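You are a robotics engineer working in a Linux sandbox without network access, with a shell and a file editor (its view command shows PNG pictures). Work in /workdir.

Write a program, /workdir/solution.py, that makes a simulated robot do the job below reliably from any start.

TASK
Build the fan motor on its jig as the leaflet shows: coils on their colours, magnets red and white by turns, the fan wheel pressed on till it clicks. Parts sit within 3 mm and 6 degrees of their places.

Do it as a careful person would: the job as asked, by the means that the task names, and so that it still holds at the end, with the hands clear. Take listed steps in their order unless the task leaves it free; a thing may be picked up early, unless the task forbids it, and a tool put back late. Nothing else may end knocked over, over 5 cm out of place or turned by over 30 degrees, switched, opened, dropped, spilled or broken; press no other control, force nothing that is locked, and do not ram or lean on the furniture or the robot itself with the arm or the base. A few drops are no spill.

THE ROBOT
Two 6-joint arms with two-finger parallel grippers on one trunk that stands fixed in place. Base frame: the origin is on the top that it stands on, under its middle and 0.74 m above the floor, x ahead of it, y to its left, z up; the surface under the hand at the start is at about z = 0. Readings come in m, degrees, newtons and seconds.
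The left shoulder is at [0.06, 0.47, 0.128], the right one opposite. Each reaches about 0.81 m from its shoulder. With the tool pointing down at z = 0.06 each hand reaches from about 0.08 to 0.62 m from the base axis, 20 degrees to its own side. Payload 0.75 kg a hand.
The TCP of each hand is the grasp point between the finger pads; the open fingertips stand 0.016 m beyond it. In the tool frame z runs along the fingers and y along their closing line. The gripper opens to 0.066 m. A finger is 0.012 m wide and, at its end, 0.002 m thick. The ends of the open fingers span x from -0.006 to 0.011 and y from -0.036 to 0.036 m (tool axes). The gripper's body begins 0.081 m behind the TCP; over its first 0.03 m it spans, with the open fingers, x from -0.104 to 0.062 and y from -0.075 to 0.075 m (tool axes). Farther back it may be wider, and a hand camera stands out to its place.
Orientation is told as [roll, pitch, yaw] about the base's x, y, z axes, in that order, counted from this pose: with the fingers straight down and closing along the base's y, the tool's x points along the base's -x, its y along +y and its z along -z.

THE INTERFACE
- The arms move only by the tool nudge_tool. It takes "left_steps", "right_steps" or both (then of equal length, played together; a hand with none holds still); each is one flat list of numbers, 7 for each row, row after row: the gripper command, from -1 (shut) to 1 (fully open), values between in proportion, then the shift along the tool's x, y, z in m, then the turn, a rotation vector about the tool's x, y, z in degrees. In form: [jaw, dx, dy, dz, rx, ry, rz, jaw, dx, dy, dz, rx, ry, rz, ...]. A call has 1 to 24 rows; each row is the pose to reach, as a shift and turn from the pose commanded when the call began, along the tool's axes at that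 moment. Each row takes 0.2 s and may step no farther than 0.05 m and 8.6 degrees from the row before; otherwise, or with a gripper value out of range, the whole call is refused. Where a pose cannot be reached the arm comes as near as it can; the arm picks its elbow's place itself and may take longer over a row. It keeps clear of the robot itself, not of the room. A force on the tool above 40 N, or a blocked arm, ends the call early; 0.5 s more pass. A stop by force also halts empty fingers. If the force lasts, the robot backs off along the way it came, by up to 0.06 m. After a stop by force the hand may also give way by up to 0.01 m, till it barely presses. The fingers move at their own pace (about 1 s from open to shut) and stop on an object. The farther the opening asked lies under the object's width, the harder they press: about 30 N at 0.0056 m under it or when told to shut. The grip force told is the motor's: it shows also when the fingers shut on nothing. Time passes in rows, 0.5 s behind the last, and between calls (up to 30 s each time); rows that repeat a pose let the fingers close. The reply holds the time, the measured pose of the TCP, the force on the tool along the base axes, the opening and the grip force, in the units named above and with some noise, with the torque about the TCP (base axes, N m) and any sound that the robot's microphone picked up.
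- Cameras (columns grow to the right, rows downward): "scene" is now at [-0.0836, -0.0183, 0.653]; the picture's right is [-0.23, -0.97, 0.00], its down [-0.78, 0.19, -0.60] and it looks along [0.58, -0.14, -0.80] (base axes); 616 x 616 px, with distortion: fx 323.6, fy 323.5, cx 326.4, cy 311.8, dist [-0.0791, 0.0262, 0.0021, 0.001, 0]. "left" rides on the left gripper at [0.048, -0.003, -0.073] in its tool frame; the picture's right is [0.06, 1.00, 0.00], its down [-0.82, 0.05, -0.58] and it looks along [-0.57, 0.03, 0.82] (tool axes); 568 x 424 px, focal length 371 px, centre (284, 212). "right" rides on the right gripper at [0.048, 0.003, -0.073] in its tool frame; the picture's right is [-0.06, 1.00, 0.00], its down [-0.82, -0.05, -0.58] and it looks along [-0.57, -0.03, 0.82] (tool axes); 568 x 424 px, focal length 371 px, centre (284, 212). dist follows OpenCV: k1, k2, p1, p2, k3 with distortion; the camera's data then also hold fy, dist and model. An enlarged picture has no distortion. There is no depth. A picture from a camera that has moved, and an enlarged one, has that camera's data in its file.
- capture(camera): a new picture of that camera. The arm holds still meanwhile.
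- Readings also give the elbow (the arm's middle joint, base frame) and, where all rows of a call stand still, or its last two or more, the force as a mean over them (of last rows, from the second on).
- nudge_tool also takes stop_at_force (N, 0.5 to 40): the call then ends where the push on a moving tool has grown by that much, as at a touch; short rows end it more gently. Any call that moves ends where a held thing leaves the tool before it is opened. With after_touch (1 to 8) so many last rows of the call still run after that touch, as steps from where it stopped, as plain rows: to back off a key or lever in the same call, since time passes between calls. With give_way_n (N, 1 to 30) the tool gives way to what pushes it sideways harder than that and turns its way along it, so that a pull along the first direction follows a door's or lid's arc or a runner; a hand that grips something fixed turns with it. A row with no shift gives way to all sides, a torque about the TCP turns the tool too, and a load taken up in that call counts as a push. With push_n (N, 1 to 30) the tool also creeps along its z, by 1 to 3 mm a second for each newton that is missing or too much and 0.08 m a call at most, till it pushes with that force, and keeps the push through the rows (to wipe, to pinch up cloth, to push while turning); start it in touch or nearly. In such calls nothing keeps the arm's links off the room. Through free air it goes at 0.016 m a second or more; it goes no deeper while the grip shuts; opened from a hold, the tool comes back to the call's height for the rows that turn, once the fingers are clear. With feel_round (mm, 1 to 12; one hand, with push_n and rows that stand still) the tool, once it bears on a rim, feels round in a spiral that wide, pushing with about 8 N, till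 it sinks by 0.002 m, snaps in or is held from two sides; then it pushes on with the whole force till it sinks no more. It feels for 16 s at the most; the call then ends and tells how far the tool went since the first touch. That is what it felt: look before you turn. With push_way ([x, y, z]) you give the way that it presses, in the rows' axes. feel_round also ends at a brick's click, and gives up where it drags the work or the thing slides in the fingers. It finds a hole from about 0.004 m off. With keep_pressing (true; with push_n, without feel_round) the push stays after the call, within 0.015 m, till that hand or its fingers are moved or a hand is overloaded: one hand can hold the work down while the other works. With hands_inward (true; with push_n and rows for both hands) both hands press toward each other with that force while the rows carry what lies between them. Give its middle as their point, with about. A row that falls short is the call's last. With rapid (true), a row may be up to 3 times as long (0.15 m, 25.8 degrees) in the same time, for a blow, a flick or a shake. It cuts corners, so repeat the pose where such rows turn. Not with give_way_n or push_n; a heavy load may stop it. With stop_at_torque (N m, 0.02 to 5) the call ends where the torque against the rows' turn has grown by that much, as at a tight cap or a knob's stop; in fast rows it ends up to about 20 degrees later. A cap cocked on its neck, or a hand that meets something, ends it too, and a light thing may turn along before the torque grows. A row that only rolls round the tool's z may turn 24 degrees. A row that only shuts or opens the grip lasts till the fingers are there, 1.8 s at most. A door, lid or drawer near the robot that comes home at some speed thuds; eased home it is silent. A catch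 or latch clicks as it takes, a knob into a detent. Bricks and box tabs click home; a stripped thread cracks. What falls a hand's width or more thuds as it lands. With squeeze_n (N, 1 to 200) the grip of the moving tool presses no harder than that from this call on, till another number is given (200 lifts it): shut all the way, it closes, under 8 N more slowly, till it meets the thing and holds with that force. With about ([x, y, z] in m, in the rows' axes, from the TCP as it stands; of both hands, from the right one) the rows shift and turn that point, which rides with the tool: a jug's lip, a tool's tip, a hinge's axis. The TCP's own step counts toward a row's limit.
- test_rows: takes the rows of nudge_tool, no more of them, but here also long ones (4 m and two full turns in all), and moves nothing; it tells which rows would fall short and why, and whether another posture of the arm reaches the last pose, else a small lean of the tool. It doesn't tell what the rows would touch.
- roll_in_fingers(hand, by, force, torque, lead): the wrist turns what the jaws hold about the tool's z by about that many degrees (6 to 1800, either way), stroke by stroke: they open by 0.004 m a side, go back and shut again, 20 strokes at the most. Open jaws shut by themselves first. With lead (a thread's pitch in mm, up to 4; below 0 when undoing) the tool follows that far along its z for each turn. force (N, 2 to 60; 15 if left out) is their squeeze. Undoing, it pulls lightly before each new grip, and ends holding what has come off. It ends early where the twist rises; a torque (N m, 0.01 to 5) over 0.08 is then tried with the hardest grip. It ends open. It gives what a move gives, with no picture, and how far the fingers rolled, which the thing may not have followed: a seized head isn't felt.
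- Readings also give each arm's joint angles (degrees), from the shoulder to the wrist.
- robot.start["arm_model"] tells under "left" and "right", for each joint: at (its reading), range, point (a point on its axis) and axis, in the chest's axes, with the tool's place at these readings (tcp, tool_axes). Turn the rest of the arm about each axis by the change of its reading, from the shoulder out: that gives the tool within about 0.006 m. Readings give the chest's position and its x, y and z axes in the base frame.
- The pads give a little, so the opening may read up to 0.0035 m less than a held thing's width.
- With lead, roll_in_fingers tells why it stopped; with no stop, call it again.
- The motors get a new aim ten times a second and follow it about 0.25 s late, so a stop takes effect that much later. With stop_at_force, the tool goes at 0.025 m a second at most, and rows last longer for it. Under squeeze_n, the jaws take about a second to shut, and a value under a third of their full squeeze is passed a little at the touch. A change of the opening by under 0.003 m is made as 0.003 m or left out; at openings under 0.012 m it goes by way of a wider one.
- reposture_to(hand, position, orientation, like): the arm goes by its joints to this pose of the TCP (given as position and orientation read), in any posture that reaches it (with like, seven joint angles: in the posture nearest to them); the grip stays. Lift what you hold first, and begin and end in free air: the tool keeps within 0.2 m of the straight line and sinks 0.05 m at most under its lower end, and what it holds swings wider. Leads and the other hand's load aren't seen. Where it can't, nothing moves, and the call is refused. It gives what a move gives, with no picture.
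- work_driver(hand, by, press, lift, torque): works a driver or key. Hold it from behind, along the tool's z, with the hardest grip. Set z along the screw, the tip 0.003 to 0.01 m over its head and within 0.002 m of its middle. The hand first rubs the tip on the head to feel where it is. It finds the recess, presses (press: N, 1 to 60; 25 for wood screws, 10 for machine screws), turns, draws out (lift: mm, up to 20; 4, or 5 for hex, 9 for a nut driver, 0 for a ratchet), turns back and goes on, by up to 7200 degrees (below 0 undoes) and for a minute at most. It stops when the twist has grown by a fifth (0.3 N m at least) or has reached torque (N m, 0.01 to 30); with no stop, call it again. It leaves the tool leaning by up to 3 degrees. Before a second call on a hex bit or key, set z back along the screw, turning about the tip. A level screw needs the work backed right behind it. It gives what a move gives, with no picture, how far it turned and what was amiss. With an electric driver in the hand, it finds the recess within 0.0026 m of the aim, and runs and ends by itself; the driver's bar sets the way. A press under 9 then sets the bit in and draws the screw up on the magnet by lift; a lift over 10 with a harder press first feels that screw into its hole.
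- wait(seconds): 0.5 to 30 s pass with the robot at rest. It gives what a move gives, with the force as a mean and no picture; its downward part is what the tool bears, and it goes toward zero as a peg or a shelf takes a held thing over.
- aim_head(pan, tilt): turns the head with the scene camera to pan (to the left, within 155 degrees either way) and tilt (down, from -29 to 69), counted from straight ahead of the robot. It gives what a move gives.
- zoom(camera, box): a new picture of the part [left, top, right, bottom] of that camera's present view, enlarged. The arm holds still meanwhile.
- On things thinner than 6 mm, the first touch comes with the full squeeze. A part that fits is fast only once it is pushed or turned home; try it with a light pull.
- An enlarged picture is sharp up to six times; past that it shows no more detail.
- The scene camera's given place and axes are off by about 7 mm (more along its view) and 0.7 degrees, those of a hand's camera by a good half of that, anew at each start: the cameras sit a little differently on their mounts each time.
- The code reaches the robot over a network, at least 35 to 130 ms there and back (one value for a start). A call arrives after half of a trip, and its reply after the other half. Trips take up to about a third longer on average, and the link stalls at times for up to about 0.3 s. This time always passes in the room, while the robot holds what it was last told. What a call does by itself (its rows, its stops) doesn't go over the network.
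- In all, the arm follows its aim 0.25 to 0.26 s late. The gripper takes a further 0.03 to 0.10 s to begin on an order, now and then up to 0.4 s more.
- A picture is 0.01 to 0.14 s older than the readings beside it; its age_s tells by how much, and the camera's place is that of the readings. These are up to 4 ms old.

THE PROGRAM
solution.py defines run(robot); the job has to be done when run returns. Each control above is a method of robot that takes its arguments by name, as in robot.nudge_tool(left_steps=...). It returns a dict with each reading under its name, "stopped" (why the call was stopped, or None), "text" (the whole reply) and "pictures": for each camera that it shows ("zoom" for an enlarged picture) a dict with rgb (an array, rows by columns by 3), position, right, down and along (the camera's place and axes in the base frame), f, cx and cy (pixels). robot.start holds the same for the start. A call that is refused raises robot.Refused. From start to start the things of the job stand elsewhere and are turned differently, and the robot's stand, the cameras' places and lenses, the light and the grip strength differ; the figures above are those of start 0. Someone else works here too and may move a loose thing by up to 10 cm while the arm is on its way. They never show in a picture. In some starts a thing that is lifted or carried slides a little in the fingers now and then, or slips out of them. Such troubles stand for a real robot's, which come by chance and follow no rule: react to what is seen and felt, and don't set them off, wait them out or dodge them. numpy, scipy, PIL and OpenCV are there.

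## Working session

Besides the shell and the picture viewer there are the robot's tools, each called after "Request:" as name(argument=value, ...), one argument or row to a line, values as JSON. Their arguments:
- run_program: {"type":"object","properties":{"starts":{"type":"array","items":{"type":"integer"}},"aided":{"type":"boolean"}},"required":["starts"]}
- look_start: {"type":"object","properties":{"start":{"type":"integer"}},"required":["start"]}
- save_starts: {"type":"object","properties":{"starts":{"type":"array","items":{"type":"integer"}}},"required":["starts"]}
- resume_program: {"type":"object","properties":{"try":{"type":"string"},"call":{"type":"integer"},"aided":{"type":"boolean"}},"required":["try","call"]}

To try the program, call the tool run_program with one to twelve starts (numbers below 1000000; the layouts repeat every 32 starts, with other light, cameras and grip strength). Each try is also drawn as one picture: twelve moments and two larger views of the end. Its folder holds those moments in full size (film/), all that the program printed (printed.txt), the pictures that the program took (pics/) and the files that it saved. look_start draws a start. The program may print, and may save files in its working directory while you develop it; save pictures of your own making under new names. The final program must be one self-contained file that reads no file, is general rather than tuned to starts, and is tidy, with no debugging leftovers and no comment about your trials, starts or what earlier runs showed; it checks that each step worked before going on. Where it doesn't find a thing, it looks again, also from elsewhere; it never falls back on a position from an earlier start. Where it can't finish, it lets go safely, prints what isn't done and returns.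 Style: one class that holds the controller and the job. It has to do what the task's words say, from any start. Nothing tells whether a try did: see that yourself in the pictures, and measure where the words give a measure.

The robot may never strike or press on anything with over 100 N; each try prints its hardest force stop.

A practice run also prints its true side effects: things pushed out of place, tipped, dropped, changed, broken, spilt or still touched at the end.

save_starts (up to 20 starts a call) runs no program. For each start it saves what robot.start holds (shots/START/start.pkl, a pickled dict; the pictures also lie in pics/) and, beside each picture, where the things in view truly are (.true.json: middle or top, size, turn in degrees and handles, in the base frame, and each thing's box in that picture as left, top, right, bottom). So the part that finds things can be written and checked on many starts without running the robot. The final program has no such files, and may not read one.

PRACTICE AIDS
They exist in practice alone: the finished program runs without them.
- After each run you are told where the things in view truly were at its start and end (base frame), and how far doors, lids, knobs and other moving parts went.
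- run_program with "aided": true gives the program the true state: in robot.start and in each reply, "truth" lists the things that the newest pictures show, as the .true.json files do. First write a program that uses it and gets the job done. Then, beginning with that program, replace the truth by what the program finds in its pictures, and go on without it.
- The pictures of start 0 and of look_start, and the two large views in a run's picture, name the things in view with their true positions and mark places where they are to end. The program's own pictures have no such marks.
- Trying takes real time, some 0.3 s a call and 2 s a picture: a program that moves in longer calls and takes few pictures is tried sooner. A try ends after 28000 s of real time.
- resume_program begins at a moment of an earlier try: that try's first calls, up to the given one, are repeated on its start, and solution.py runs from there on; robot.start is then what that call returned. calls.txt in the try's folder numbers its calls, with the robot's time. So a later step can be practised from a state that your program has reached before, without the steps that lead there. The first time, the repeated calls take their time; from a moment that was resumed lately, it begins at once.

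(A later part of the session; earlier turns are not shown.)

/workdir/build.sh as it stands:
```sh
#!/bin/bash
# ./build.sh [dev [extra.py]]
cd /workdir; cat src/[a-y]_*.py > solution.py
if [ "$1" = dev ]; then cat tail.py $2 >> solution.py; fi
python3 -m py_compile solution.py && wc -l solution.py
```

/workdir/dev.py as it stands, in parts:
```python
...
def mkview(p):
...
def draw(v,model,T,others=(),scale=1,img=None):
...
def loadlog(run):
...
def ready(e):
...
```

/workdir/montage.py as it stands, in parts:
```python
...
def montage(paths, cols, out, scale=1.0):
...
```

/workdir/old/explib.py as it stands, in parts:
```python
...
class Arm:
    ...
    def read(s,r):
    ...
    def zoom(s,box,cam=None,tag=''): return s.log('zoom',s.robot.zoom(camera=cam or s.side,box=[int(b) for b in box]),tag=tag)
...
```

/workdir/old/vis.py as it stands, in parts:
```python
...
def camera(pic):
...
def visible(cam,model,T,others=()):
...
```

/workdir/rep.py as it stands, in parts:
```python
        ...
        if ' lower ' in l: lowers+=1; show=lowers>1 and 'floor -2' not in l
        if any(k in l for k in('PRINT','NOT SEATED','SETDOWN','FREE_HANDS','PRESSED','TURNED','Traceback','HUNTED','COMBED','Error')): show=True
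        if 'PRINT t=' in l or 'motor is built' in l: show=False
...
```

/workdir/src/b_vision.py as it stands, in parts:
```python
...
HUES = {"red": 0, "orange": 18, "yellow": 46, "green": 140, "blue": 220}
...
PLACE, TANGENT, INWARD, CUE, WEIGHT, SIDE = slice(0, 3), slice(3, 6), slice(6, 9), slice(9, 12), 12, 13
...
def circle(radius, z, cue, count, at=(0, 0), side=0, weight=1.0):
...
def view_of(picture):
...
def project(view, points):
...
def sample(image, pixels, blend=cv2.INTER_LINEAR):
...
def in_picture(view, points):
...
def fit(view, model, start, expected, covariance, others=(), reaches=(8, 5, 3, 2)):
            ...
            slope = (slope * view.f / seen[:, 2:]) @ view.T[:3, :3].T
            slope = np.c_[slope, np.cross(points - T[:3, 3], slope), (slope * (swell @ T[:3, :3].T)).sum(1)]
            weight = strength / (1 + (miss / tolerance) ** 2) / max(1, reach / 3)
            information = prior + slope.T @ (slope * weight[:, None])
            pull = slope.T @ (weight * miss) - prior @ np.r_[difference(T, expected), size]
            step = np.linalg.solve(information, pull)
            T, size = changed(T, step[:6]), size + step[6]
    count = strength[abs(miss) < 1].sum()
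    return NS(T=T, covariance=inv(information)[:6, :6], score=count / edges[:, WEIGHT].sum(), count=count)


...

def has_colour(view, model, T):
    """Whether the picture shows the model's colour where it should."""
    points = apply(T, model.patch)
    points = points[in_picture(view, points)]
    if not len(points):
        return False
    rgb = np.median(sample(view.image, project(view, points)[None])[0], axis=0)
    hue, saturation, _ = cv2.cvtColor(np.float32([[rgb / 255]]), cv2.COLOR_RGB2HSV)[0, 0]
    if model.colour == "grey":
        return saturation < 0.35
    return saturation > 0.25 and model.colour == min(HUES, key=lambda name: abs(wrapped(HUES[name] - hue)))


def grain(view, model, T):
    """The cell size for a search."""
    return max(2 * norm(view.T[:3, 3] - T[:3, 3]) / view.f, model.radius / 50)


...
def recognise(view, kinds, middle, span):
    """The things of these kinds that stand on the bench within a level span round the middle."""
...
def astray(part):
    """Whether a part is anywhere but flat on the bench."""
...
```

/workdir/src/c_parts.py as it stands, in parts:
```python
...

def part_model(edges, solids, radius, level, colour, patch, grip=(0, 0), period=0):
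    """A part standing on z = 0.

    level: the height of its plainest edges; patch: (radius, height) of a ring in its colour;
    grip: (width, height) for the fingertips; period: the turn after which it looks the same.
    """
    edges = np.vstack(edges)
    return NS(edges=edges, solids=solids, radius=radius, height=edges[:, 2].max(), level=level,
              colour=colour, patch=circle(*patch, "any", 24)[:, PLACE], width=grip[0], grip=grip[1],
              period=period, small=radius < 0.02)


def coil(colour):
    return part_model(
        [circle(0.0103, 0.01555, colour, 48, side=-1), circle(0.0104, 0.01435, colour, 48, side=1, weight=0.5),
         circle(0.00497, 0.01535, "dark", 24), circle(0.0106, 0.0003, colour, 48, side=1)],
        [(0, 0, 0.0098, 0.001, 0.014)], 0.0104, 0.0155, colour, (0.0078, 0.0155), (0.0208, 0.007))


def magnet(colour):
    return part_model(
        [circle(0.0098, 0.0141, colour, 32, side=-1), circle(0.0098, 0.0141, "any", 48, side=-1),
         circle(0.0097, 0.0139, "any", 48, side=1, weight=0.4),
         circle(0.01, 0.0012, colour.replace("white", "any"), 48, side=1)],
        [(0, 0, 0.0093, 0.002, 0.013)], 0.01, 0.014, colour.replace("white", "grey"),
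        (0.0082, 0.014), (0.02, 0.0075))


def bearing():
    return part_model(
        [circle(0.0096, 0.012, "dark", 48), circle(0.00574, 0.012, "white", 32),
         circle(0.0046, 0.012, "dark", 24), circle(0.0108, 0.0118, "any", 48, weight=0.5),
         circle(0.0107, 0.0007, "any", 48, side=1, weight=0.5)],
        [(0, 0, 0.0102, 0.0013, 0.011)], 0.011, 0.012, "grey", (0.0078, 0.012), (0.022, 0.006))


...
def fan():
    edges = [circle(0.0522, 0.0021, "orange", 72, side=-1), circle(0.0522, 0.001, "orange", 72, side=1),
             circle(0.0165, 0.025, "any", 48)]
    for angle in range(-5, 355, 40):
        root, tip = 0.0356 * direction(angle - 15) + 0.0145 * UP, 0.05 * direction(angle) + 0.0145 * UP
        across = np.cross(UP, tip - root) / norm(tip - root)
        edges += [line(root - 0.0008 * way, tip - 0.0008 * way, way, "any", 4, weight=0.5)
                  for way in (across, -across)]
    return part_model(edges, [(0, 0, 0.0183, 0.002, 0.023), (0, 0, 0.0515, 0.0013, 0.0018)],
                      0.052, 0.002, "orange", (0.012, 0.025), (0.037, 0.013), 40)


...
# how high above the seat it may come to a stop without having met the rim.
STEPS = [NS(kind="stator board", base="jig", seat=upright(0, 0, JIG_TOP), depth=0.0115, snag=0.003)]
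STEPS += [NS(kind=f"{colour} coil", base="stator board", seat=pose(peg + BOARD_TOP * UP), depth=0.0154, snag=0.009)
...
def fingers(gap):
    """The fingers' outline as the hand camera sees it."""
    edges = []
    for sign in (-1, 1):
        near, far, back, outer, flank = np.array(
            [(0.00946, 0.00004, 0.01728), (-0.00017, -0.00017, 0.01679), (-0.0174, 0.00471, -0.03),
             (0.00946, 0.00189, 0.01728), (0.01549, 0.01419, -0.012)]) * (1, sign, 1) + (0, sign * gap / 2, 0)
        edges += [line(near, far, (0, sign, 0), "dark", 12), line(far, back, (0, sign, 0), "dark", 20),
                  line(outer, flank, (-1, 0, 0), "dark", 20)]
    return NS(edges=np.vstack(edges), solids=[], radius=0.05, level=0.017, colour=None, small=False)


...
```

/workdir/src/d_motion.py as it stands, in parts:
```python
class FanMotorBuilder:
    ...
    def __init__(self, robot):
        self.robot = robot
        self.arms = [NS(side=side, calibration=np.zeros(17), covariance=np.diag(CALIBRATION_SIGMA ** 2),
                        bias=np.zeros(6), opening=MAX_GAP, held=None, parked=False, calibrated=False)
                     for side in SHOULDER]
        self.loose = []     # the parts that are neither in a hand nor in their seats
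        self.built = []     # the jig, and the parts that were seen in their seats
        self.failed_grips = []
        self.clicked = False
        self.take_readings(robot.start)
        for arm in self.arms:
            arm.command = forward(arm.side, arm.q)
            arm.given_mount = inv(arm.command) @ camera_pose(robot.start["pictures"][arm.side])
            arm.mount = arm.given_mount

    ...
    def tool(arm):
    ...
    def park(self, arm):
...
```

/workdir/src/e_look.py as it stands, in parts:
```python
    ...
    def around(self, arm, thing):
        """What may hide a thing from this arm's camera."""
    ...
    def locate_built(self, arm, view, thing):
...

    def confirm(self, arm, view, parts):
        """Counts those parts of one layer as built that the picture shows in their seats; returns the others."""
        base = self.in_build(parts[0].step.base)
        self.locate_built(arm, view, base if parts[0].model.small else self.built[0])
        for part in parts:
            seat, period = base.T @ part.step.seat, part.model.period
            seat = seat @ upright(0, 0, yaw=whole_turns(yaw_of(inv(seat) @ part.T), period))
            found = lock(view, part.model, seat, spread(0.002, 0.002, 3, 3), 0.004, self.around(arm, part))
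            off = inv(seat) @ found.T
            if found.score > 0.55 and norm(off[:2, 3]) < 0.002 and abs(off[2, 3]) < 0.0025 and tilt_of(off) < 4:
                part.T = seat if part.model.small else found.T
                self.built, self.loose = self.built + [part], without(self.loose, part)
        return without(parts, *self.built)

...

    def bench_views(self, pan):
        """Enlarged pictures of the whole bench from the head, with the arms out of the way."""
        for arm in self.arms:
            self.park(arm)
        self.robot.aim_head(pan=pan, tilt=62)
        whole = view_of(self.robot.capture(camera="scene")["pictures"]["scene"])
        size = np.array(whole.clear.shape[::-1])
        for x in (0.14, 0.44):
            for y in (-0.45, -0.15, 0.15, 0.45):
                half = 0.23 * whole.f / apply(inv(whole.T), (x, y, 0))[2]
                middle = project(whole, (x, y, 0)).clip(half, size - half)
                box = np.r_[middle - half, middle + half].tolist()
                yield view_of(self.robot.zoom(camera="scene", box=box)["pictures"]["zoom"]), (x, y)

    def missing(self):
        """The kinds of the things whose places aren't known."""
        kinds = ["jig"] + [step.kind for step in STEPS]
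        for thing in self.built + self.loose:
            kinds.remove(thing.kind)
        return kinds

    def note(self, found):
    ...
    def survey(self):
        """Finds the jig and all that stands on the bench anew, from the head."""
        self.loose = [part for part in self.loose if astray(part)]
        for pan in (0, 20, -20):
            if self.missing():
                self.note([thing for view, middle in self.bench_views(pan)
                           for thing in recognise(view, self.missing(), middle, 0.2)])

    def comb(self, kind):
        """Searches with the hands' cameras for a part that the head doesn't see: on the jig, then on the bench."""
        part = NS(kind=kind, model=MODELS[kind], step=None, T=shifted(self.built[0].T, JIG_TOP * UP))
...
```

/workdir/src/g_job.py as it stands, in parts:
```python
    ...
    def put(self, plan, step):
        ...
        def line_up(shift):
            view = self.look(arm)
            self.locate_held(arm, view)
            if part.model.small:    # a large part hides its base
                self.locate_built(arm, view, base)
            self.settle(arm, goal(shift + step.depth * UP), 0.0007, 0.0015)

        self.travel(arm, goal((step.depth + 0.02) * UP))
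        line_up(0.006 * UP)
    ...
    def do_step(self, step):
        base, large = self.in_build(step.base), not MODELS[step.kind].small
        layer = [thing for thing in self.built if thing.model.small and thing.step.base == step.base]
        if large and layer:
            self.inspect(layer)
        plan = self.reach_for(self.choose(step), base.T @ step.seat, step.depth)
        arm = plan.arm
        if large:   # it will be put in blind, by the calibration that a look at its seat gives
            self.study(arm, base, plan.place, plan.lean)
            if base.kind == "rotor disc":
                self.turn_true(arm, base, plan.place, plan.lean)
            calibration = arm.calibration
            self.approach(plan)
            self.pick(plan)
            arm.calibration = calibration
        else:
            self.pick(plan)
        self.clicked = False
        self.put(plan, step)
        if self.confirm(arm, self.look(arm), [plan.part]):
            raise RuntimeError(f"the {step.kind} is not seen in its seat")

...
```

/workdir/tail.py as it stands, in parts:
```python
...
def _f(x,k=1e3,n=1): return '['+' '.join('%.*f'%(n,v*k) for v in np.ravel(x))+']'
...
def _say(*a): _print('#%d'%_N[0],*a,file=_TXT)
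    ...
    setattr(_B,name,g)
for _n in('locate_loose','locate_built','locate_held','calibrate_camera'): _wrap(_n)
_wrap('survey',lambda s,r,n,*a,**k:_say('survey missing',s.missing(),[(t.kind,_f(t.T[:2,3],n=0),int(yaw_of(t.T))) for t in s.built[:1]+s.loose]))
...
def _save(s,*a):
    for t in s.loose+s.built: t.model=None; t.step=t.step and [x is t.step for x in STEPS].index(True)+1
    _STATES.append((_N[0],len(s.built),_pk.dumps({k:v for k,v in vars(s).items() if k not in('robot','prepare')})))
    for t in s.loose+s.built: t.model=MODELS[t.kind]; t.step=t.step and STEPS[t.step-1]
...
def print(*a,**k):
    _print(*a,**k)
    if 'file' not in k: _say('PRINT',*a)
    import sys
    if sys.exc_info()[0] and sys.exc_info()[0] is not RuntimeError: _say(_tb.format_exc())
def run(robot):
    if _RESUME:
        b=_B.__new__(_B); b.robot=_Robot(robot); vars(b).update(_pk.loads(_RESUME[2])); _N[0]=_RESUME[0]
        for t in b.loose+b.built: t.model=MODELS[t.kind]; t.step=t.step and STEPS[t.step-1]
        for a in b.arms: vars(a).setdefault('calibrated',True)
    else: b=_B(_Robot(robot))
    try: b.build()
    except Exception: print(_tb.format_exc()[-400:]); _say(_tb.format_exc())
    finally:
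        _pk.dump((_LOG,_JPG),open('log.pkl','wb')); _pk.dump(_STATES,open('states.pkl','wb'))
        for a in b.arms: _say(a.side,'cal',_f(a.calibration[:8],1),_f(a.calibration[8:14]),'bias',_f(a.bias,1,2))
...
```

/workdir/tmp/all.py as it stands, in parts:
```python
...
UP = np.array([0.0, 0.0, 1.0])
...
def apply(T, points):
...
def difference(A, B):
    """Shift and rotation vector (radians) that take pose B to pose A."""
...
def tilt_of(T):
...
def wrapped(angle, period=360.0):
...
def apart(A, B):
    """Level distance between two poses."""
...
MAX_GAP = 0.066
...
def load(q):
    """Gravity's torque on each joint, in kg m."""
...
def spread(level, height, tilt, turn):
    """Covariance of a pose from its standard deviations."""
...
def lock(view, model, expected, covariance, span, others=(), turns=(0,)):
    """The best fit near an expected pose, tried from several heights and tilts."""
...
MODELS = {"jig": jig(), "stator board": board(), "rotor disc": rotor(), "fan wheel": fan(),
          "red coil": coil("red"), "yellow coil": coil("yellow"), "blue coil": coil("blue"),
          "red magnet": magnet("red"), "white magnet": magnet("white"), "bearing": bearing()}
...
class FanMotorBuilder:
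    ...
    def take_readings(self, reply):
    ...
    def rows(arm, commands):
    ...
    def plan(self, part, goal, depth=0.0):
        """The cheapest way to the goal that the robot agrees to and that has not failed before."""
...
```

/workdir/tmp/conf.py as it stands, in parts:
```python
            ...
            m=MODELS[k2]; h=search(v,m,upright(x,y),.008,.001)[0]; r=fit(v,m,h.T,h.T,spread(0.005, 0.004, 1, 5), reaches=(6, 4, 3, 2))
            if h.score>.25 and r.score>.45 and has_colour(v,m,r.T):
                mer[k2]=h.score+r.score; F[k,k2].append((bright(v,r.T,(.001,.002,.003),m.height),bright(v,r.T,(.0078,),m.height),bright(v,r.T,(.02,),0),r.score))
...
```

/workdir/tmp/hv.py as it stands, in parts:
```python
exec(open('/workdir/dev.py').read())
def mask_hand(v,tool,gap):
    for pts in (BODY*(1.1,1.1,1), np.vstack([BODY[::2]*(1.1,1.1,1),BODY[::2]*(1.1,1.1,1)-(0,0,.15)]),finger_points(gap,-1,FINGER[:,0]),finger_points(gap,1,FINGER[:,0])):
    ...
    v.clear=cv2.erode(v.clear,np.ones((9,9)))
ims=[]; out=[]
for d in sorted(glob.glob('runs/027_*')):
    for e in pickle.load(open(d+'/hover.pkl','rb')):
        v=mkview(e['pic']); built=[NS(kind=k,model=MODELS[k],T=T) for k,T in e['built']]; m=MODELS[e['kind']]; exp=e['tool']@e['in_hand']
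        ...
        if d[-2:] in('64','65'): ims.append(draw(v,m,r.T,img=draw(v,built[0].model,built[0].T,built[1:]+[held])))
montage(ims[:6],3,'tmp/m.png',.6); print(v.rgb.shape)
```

```bash
cd /workdir && cat > tmp/hv2.py <<'E'
exec(open('/workdir/dev.py').read())
src=open('tmp/hv.py').read(); exec(src[src.index('def mask_hand'):src.index('ims=[]')])
ims=[]
for d in sorted(glob.glob('runs/027_*')):
    row=[]
    for e in pickle.load(open(d+'/hover.pkl','rb')):
        built=[NS(kind=k,model=MODELS[k],T=T) for k,T in e['built']]; m=MODELS[e['kind']]; exp=e['tool']@e['in_hand']; held=NS(model=m,T=exp); res=[]
        for mask in(1,0):
            v=mkview(e['pic'])
            if mask: mask_hand(v,e['tool'],e['gap'])
            j=lock(v,built[0].model,built[0].T,spread(.008,.012,.5,.5),.006,built[1:]+[held])
            v.T=built[0].T@inv(j.T)@v.T
            r=lock(v,m,exp,spread(.0012,.0007,.5,.5),.004); res.append(difference(r.T,exp)[:3]*1e3)
        row.append('%s j%.2f p%.2f/%d %s d%.1f'%(e['kind'][0],j.score,r.score,r.count,'(%.1f %.1f %.1f)'%tuple(res[1]),norm(res[0]-res[1])))
        if d[-2:] in('66','75') and e['kind'][0]=='r': last=draw(v,m,r.T,img=draw(v,built[0].model,built[0].T,built[1:]+[held]))
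    print(d[-2:],' | '.join(row))
    if d[-2:] in('66','75'): ims.append(last)
montage(ims,2,'tmp/m.png',.8)
E
python3 tmp/hv2.py
```

```text
64 s j0.73 p0.81/290 (0.1 -0.3 -0.1) d0.0 | r j0.97 p0.56/131 (0.1 0.1 -0.0) d0.1 | f j0.97 p0.57/87 (0.1 0.7 -0.1) d0.0
65 s j0.86 p0.61/206 (-0.3 -0.7 0.0) d0.0 | r j0.97 p0.59/138 (1.2 1.1 0.3) d0.1 | f j0.97 p0.55/85 (0.8 -0.1 0.1) d0.0
66 s j0.66 p0.62/225 (0.3 -1.4 0.1) d0.1 | r j0.89 p0.48/113 (2.1 -1.0 0.5) d0.2 | r j0.82 p0.44/105 (2.1 -0.3 0.6) d0.2 | r j0.82 p0.45/107 (2.1 -0.1 0.5) d0.1 | r j0.81 p0.45/105 (2.2 -0.6 0.5) d0.2 | r j0.83 p0.45/107 (2.6 -0.3 0.7) d0.2 | r j0.81 p0.43/102 (2.1 -0.1 0.5) d0.2 | r j0.83 p0.44/104 (2.4 -0.0 0.6) d0.2 | r j0.81 p0.42/99 (2.2 -0.1 0.5) d0.1 | f j0.94 p0.59/90 (0.8 -0.2 0.2) d0.1
67 s j0.83 p0.69/235 (-0.4 -0.5 -0.1) d0.1 | r j0.96 p0.52/123 (0.6 2.1 0.1) d0.1 | f j0.94 p0.52/80 (0.2 1.5 -0.1) d0.1
68 s j0.65 p0.60/217 (-1.1 -0.2 -0.3) d0.1 | r j0.96 p0.57/132 (-0.9 0.2 -0.2) d0.1 | f j0.98 p0.54/83 (-0.6 0.2 -0.2) d0.0
69 s j0.69 p0.63/229 (-0.2 -0.3 -0.1) d0.1 | r j0.91 p0.49/115 (-0.1 1.8 0.0) d0.0 | f j0.91 p0.52/80 (-0.4 1.0 -0.2) d0.1
70 s j0.78 p0.67/227 (-0.3 0.1 -0.0) d0.1 | r j0.93 p0.49/116 (-0.7 -0.7 -0.2) d0.2 | f j0.92 p0.53/81 (-0.6 -0.4 -0.2) d0.2
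71 s j0.82 p0.76/275 (-0.0 0.3 -0.0) d0.0 | r j0.82 p0.53/123 (-0.6 0.5 -0.1) d0.1 | f j0.85 p0.52/80 (-1.2 1.2 -0.4) d0.1
72 s j0.66 p0.64/232 (-1.4 -0.3 -0.6) d0.1 | r j0.93 p0.55/129 (0.4 -0.9 0.1) d0.1 | f j0.95 p0.55/84 (0.5 -0.3 0.1) d0.1
73 s j0.74 p0.62/224 (0.1 0.8 -0.1) d0.1 | r j0.81 p0.47/110 (-1.3 -0.8 -0.3) d0.1 | f j0.90 p0.50/77 (-0.8 -0.6 -0.2) d0.1
74 s j0.70 p0.66/223 (0.3 0.1 0.0) d0.1 | r j0.80 p0.58/138 (-0.2 0.8 -0.0) d0.1 | f j0.83 p0.60/92 (-0.1 0.6 0.0) d0.1
75 s j0.76 p0.77/275 (0.1 -0.1 -0.0) d0.0 | r j0.94 p0.36/83 (-0.2 -0.7 -0.1) d0.5 | f j0.82 p0.47/72 (0.2 -0.5 -0.1) d0.3
```

View /workdir/tmp/m.png

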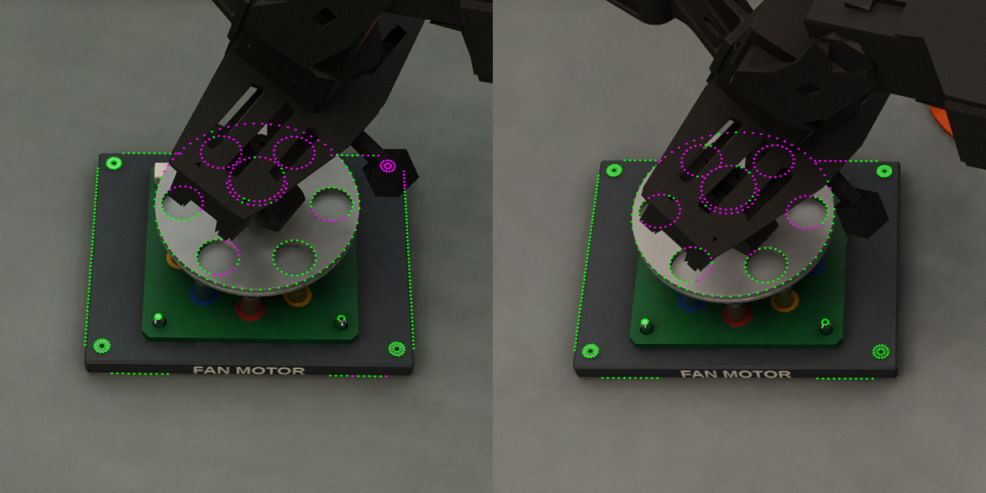

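```bash
cd /workdir && cat > tmp/ed.py <<'E'
def sub(path,old,new,count=1):
    p='/workdir/src/'+path; s=open(p).read(); assert s.count(old)>=1,(path,old); assert count!=1 or s.count(old)==1,('many',old); open(p,'w').write(s.replace(old,new))
def between(path,a,b,new):
    p='/workdir/src/'+path; s=open(p).read(); i=s.index(a); j=s.index(b,i+1) if b else len(s); open(p,'w').write(s[:i]+new+s[j:])
E
python3 - <<'E'
exec(open('/workdir/tmp/ed.py').read())
between('b_vision.py','def has_colour','def grain','''def ring_colour(view, T, radius, z):
    """The colour that the picture shows on a ring round a thing's axis."""
    points = apply(T, circle(radius, z, "any", 24)[:, PLACE])
    pixels = project(view, points[in_picture(view, points)])
    return np.median(sample(view.image, pixels[None])[0], axis=0) if len(pixels) else np.zeros(3)


def looks_right(view, model, T):
    """Whether the picture shows the model's colour where it should, and no hole where it has none."""
    rgb = ring_colour(view, T, *model.patch)
    hue, saturation, _ = cv2.cvtColor(np.float32([[rgb / 255]]), cv2.COLOR_RGB2HSV)[0, 0]
    if model.solid and ring_colour(view, T, 0.002, model.height).sum() < 0.45 * rgb.sum():
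        return False
    if model.colour in HUES:
        return saturation > 0.25 and model.colour == min(HUES, key=lambda name: abs(wrapped(HUES[name] - hue)))
    return saturation < 0.35 and (model.colour == "grey" or rgb.sum() > ring_colour(view, T, 0.018, 0).sum())


''')
sub('b_vision.py','has_colour','looks_right',0)
sub('b_vision.py','''    return NS(T=T, covariance=inv(information)[:6, :6], score=count / edges[:, WEIGHT].sum(), count=count)''',
'''    return NS(T=T, covariance=inv(information)[:6, :6], count=count,
              score=count / edges[:, WEIGHT].sum() / model.clarity)''')
between('c_parts.py','def part_model','def coil','''def part_model(edges, solids, radius, level, colour, patch, grip=(0, 0), period=0, solid=False, clarity=1.0):
    """A part standing on z = 0.

    level: the height of its plainest edges; patch: (radius, height) of a ring in its colour;
    grip: (width, height) for the fingertips; period: the turn after which it looks the same;
    solid: it has no hole in its top; clarity: the share of its edges that glare leaves visible.
    """
    edges = np.vstack(edges)
    return NS(edges=edges, solids=solids, radius=radius, height=edges[:, 2].max(), level=level,
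              colour=colour, patch=patch, width=grip[0], grip=grip[1], period=period, solid=solid,
              clarity=clarity, small=radius < 0.02)


''')
sub('c_parts.py','''0.01, 0.014, colour.replace("white", "grey"),
        (0.0082, 0.014), (0.02, 0.0075))''','''0.01, 0.014, colour, (0.0082, 0.014), (0.02, 0.0075), solid=True)''')
sub('c_parts.py','(0.0078, 0.012), (0.022, 0.006))','(0.0078, 0.012), (0.022, 0.006), clarity=0.82)')
sub('c_parts.py','(0.037, 0.013), 40)','(0.037, 0.013), 40, clarity=0.88)')
sub('c_parts.py','level=0.017, colour=None, small=False)','level=0.017, clarity=1.0, small=False)')
sub('c_parts.py','depth=0.0115, snag=0.003)','depth=0.0115, snag=0.004)')
between('e_look.py','    def bench_views','    def missing','''    def head_view(self, place, span):
        """An enlarged picture from the head of what lies within a span round a place."""
        whole = self.overview
        size = np.array(whole.clear.shape[::-1])
        half = span * whole.f / apply(inv(whole.T), place)[2]
        middle = project(whole, place).clip(half, size - half)
        box = np.r_[middle - half, middle + half].tolist()
        return view_of(self.robot.zoom(camera="scene", box=box)["pictures"]["zoom"])

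''')
sub('e_look.py','''            if self.missing():
                self.note([thing for view, middle in self.bench_views(pan)
                           for thing in recognise(view, self.missing(), middle, 0.2)])
''','''            if self.missing():
                self.robot.aim_head(pan=pan, tilt=62)
                self.overview = view_of(self.robot.capture(camera="scene")["pictures"]["scene"])
                self.note([thing for x in (0.14, 0.44) for y in (-0.45, -0.15, 0.15, 0.45)
                           for thing in recognise(self.head_view((x, y, 0), 0.23), self.missing(), (x, y), 0.2)])
''')
sub('e_look.py','''        self.loose = [part for part in self.loose if astray(part)]
''','''        for arm in self.arms:
            self.park(arm)
        self.loose = [part for part in self.loose if astray(part)]
''')
sub('e_look.py','''    def confirm(self''','''    def locate_held_from_head(self, arm):
        """Measures a large held part against the jig, which it hides from the hand's camera."""
        jig, model, expected = self.built[0], arm.held.model, self.tool(arm) @ arm.in_hand
        view = self.head_view(apply(jig.T, 0.02 * UP), 0.13)
        anchor = lock(view, jig.model, jig.T, spread(0.008, 0.012, 0.5, 0.5), 0.012, self.around(arm, jig))
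        view.T = jig.T @ inv(anchor.T) @ view.T
        found = lock(view, model, expected, spread(0.0012, 0.0007, 0.5, 0.5), 0.004)
        if anchor.score > 0.5 and found.count > 50:
            arm.in_hand = inv(self.tool(arm)) @ found.T

    def confirm(self''')
sub('g_job.py','''            if part.model.small:    # a large part hides its base
                self.locate_built(arm, view, base)
''','''            if part.model.small:
                self.locate_built(arm, view, base)
            else:
                self.locate_held_from_head(arm)
''')
sub('g_job.py','''        if large:   # it will be put in blind, by the calibration that a look at its seat gives''','''        if large:   # it will hide its seat, so the calibration that a look there gives is kept''')
sub('d_motion.py','''        self.clicked = False
        self.take_readings''','''        self.clicked = False
        self.overview = None    # the head's whole view, as it is aimed now
        self.take_readings''')
E
sed -i "s/for _n in('locate_loose','locate_built','locate_held','calibrate_camera')/for _n in('locate_loose','locate_built','locate_held','locate_held_from_head','calibrate_camera')/" tail.py
sed -i "s/if k not in('robot','prepare')})))/if k not in('robot','prepare','overview')}|{'overview':NS(**{k:v for k,v in vars(s.overview).items() if k in('T','f','centre')},clear=np.zeros((616,616),bool)[:,:].shape)})))/" tail.py
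sed -i "s/        for a in b.arms: vars(a).setdefault('calibrated',True)/        b.overview.clear=np.zeros(b.overview.clear)/" tail.py
sed -i 's/has_colour/looks_right/' tmp/conf.py; python3 tmp/conf.py | sed 's/  */ /g; s/core.*score/score/'
cat > tmp/fp.py <<'E'
exec(open('/workdir/dev.py').read())
import collections
S=collections.defaultdict(list)
for d in sorted(glob.glob('runs/026_*')):
    L=[e for e in loadlog(d[5:]) if e.who=='locate_built' and e.score>.6 and e.kind in('jig','stator board','rotor disc')]
    conf={e.call for e in loadlog(d[5:]) if e.who=='confirm'}
    for e in L:
        if e.call not in conf and e.kind!='jig': continue
        for st in STEPS:
            seat=e.T@st.seat
            if st.base!=e.kind or any(norm(o.T[:3,3]-seat[:3,3])<.045*(not o.model.small)+.008 and o.model is MODELS[st.kind] for o in e.others) or np.random.rand()>(.25 if 'coil' in st.kind or 'magnet' in st.kind else 1): continue
            if any(x.call==e.call and x.who=='confirm' and norm(x.T[:3,3]-seat[:3,3])<.005 and x.kind==st.kind for x in loadlog.cache(d)) if 0 else False: continue
            r=lock(ready(e).view,MODELS[st.kind],seat,spread(0.002, 0.002, 3, 3),.004,e.others+[NS(model=e.model,T=e.T)]); off=inv(seat)@r.T
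            if norm(off[:2,3])<.002 and abs(off[2,3])<.0025 and tilt_of(off)<4: S[st.kind].append(r.score)
        e.view.image=None
for k in S: a=np.sort(S[k]); print(k,len(a),a[a<.62][-4:],'true-ish',(a>=.62).sum())
E
python3 tmp/fp.py
```

```text
('bearing', 'bearing') 28 margin/merit min [ 1.38 1.38 1.43] score [ 0.86 0.88 1.07]
('blue coil', 'bearing') 1 margin/merit min [ 0.99] score [ 0.49 0.49 0.49]
('blue coil', 'blue coil') 84 margin/merit min [ 1.18 1.26 1.26] score [ 0.71 0.72 0.98]
('red coil', 'red coil') 84 margin/merit min [ 1.75 1.75 1.76] score [ 0.89 0.93 1.00]
('red magnet', 'red coil') 23 margin/merit min [ 0.73 0.73 0.78] score [ 0.45 0.46 0.69]
('red magnet', 'red magnet') 83 margin/merit min [ 1.81 1.86 1.87] score [ 0.87 0.95 0.99]
('white magnet', 'white magnet') 84 margin/merit min [ 1.70 1.73 1.75] score [ 0.90 0.95 1.00]
('yellow coil', 'yellow coil') 84 margin/merit min [ 1.84 1.84 1.84] score [ 0.95 0.96 1.00]
stator board 42 [ 0.07  0.07  0.08  0.08] true-ish 0
blue coil 4 [ 0.00  0.00  0.16  0.24] true-ish 0
yellow coil 4 [ 0.00  0.12  0.28  0.50] true-ish 0
bearing 14 [ 0.37  0.38  0.40  0.42] true-ish 0
rotor disc 3 [ 0.16  0.18  0.20] true-ish 0
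red coil 2 [ 0.00  0.06] true-ish 0
white magnet 6 [ 0.00  0.32  0.44  0.51] true-ish 1
```

```bash
cd /workdir && python3 - <<'E'
exec(open('/workdir/tmp/ed.py').read())
sub('e_look.py','found.score > 0.55 and norm(off','found.score > 0.62 and norm(off')
E
cat > x_drop.py <<'E'
# dev only: lets go of the part at a random moment of the carry
_rng=np.random.default_rng(int(_time.time()*1e3)%2**32); _P=0.25; _ARM=[None]; _DROPS=[]
_put=_B.put
def _put2(s,plan,step):
    _ARM[0]=plan.arm if _rng.random()<(_P if plan.part.model.small else 2*_P) else None
    try: return _put(s,plan,step)
    finally: _ARM[0]=None
_B.put=_put2
_send=_B.send
def _send2(s,arm,commands,**o):
    if _ARM[0] is arm and arm.held and 5<=len(commands)<=23 and apart(commands[-1],s.built[0].T)<.07:
        _ARM[0]=None; k=int(_rng.integers(1,len(commands))); part=arm.held
        cs=commands[:k+1]; rows=np.reshape(s.rows(arm,cs)[arm.side+'_steps'],(-1,7)); rows[-2:,0]=2*(part.model.width+.01)/MAX_GAP-1
        s.take_readings(s.robot.nudge_tool(**{arm.side+'_steps':rows.ravel().tolist()})); arm.command=cs[-1]; arm.parked=False
        _say('DROPPED',part.kind,k,len(commands),_f((s.tool(arm)@arm.in_hand)[:3,3]-s.built[0].T[:3,3],n=0))
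        return _send(s,arm,[arm.command])
    return _send(s,arm,commands,**o)
_B.send=_send2
_hunt=_B.hunt
def _hunt2(s,part):
    _hunt(s,part)
    _say('  TRUTH',[(t['centre'],t.get('tilt')) for t in getattr(s.robot,'truth',[]) if part.kind.split()[-1] in t['name'] and part.kind.split()[0] in t['name']])
_B.hunt=_hunt2
_comb=_B.comb
def _comb2(s,kind):
    _say('WOULD COMB',kind); raise SystemExit
_B.comb=_comb2
E
sed -i 's/    except Exception: print(_tb.format_exc()\[-400:\]); _say(_tb.format_exc())/    except SystemExit: pass\n    except Exception: print(_tb.format_exc()[-400:]); _say(_tb.format_exc())/' tail.py
sed -i "s/'HUNTED','COMBED'/'HUNTED','COMBED','DROPPED','TRUTH','WOULD'/" rep.py
sed -i "s/^    _print(\*a,\*\*k)$/    if not str(a[0]).startswith('Trouble'): _print(*a,**k)/" tail.py
./build.sh dev x_drop.py
```

```text
1544 solution.py
```

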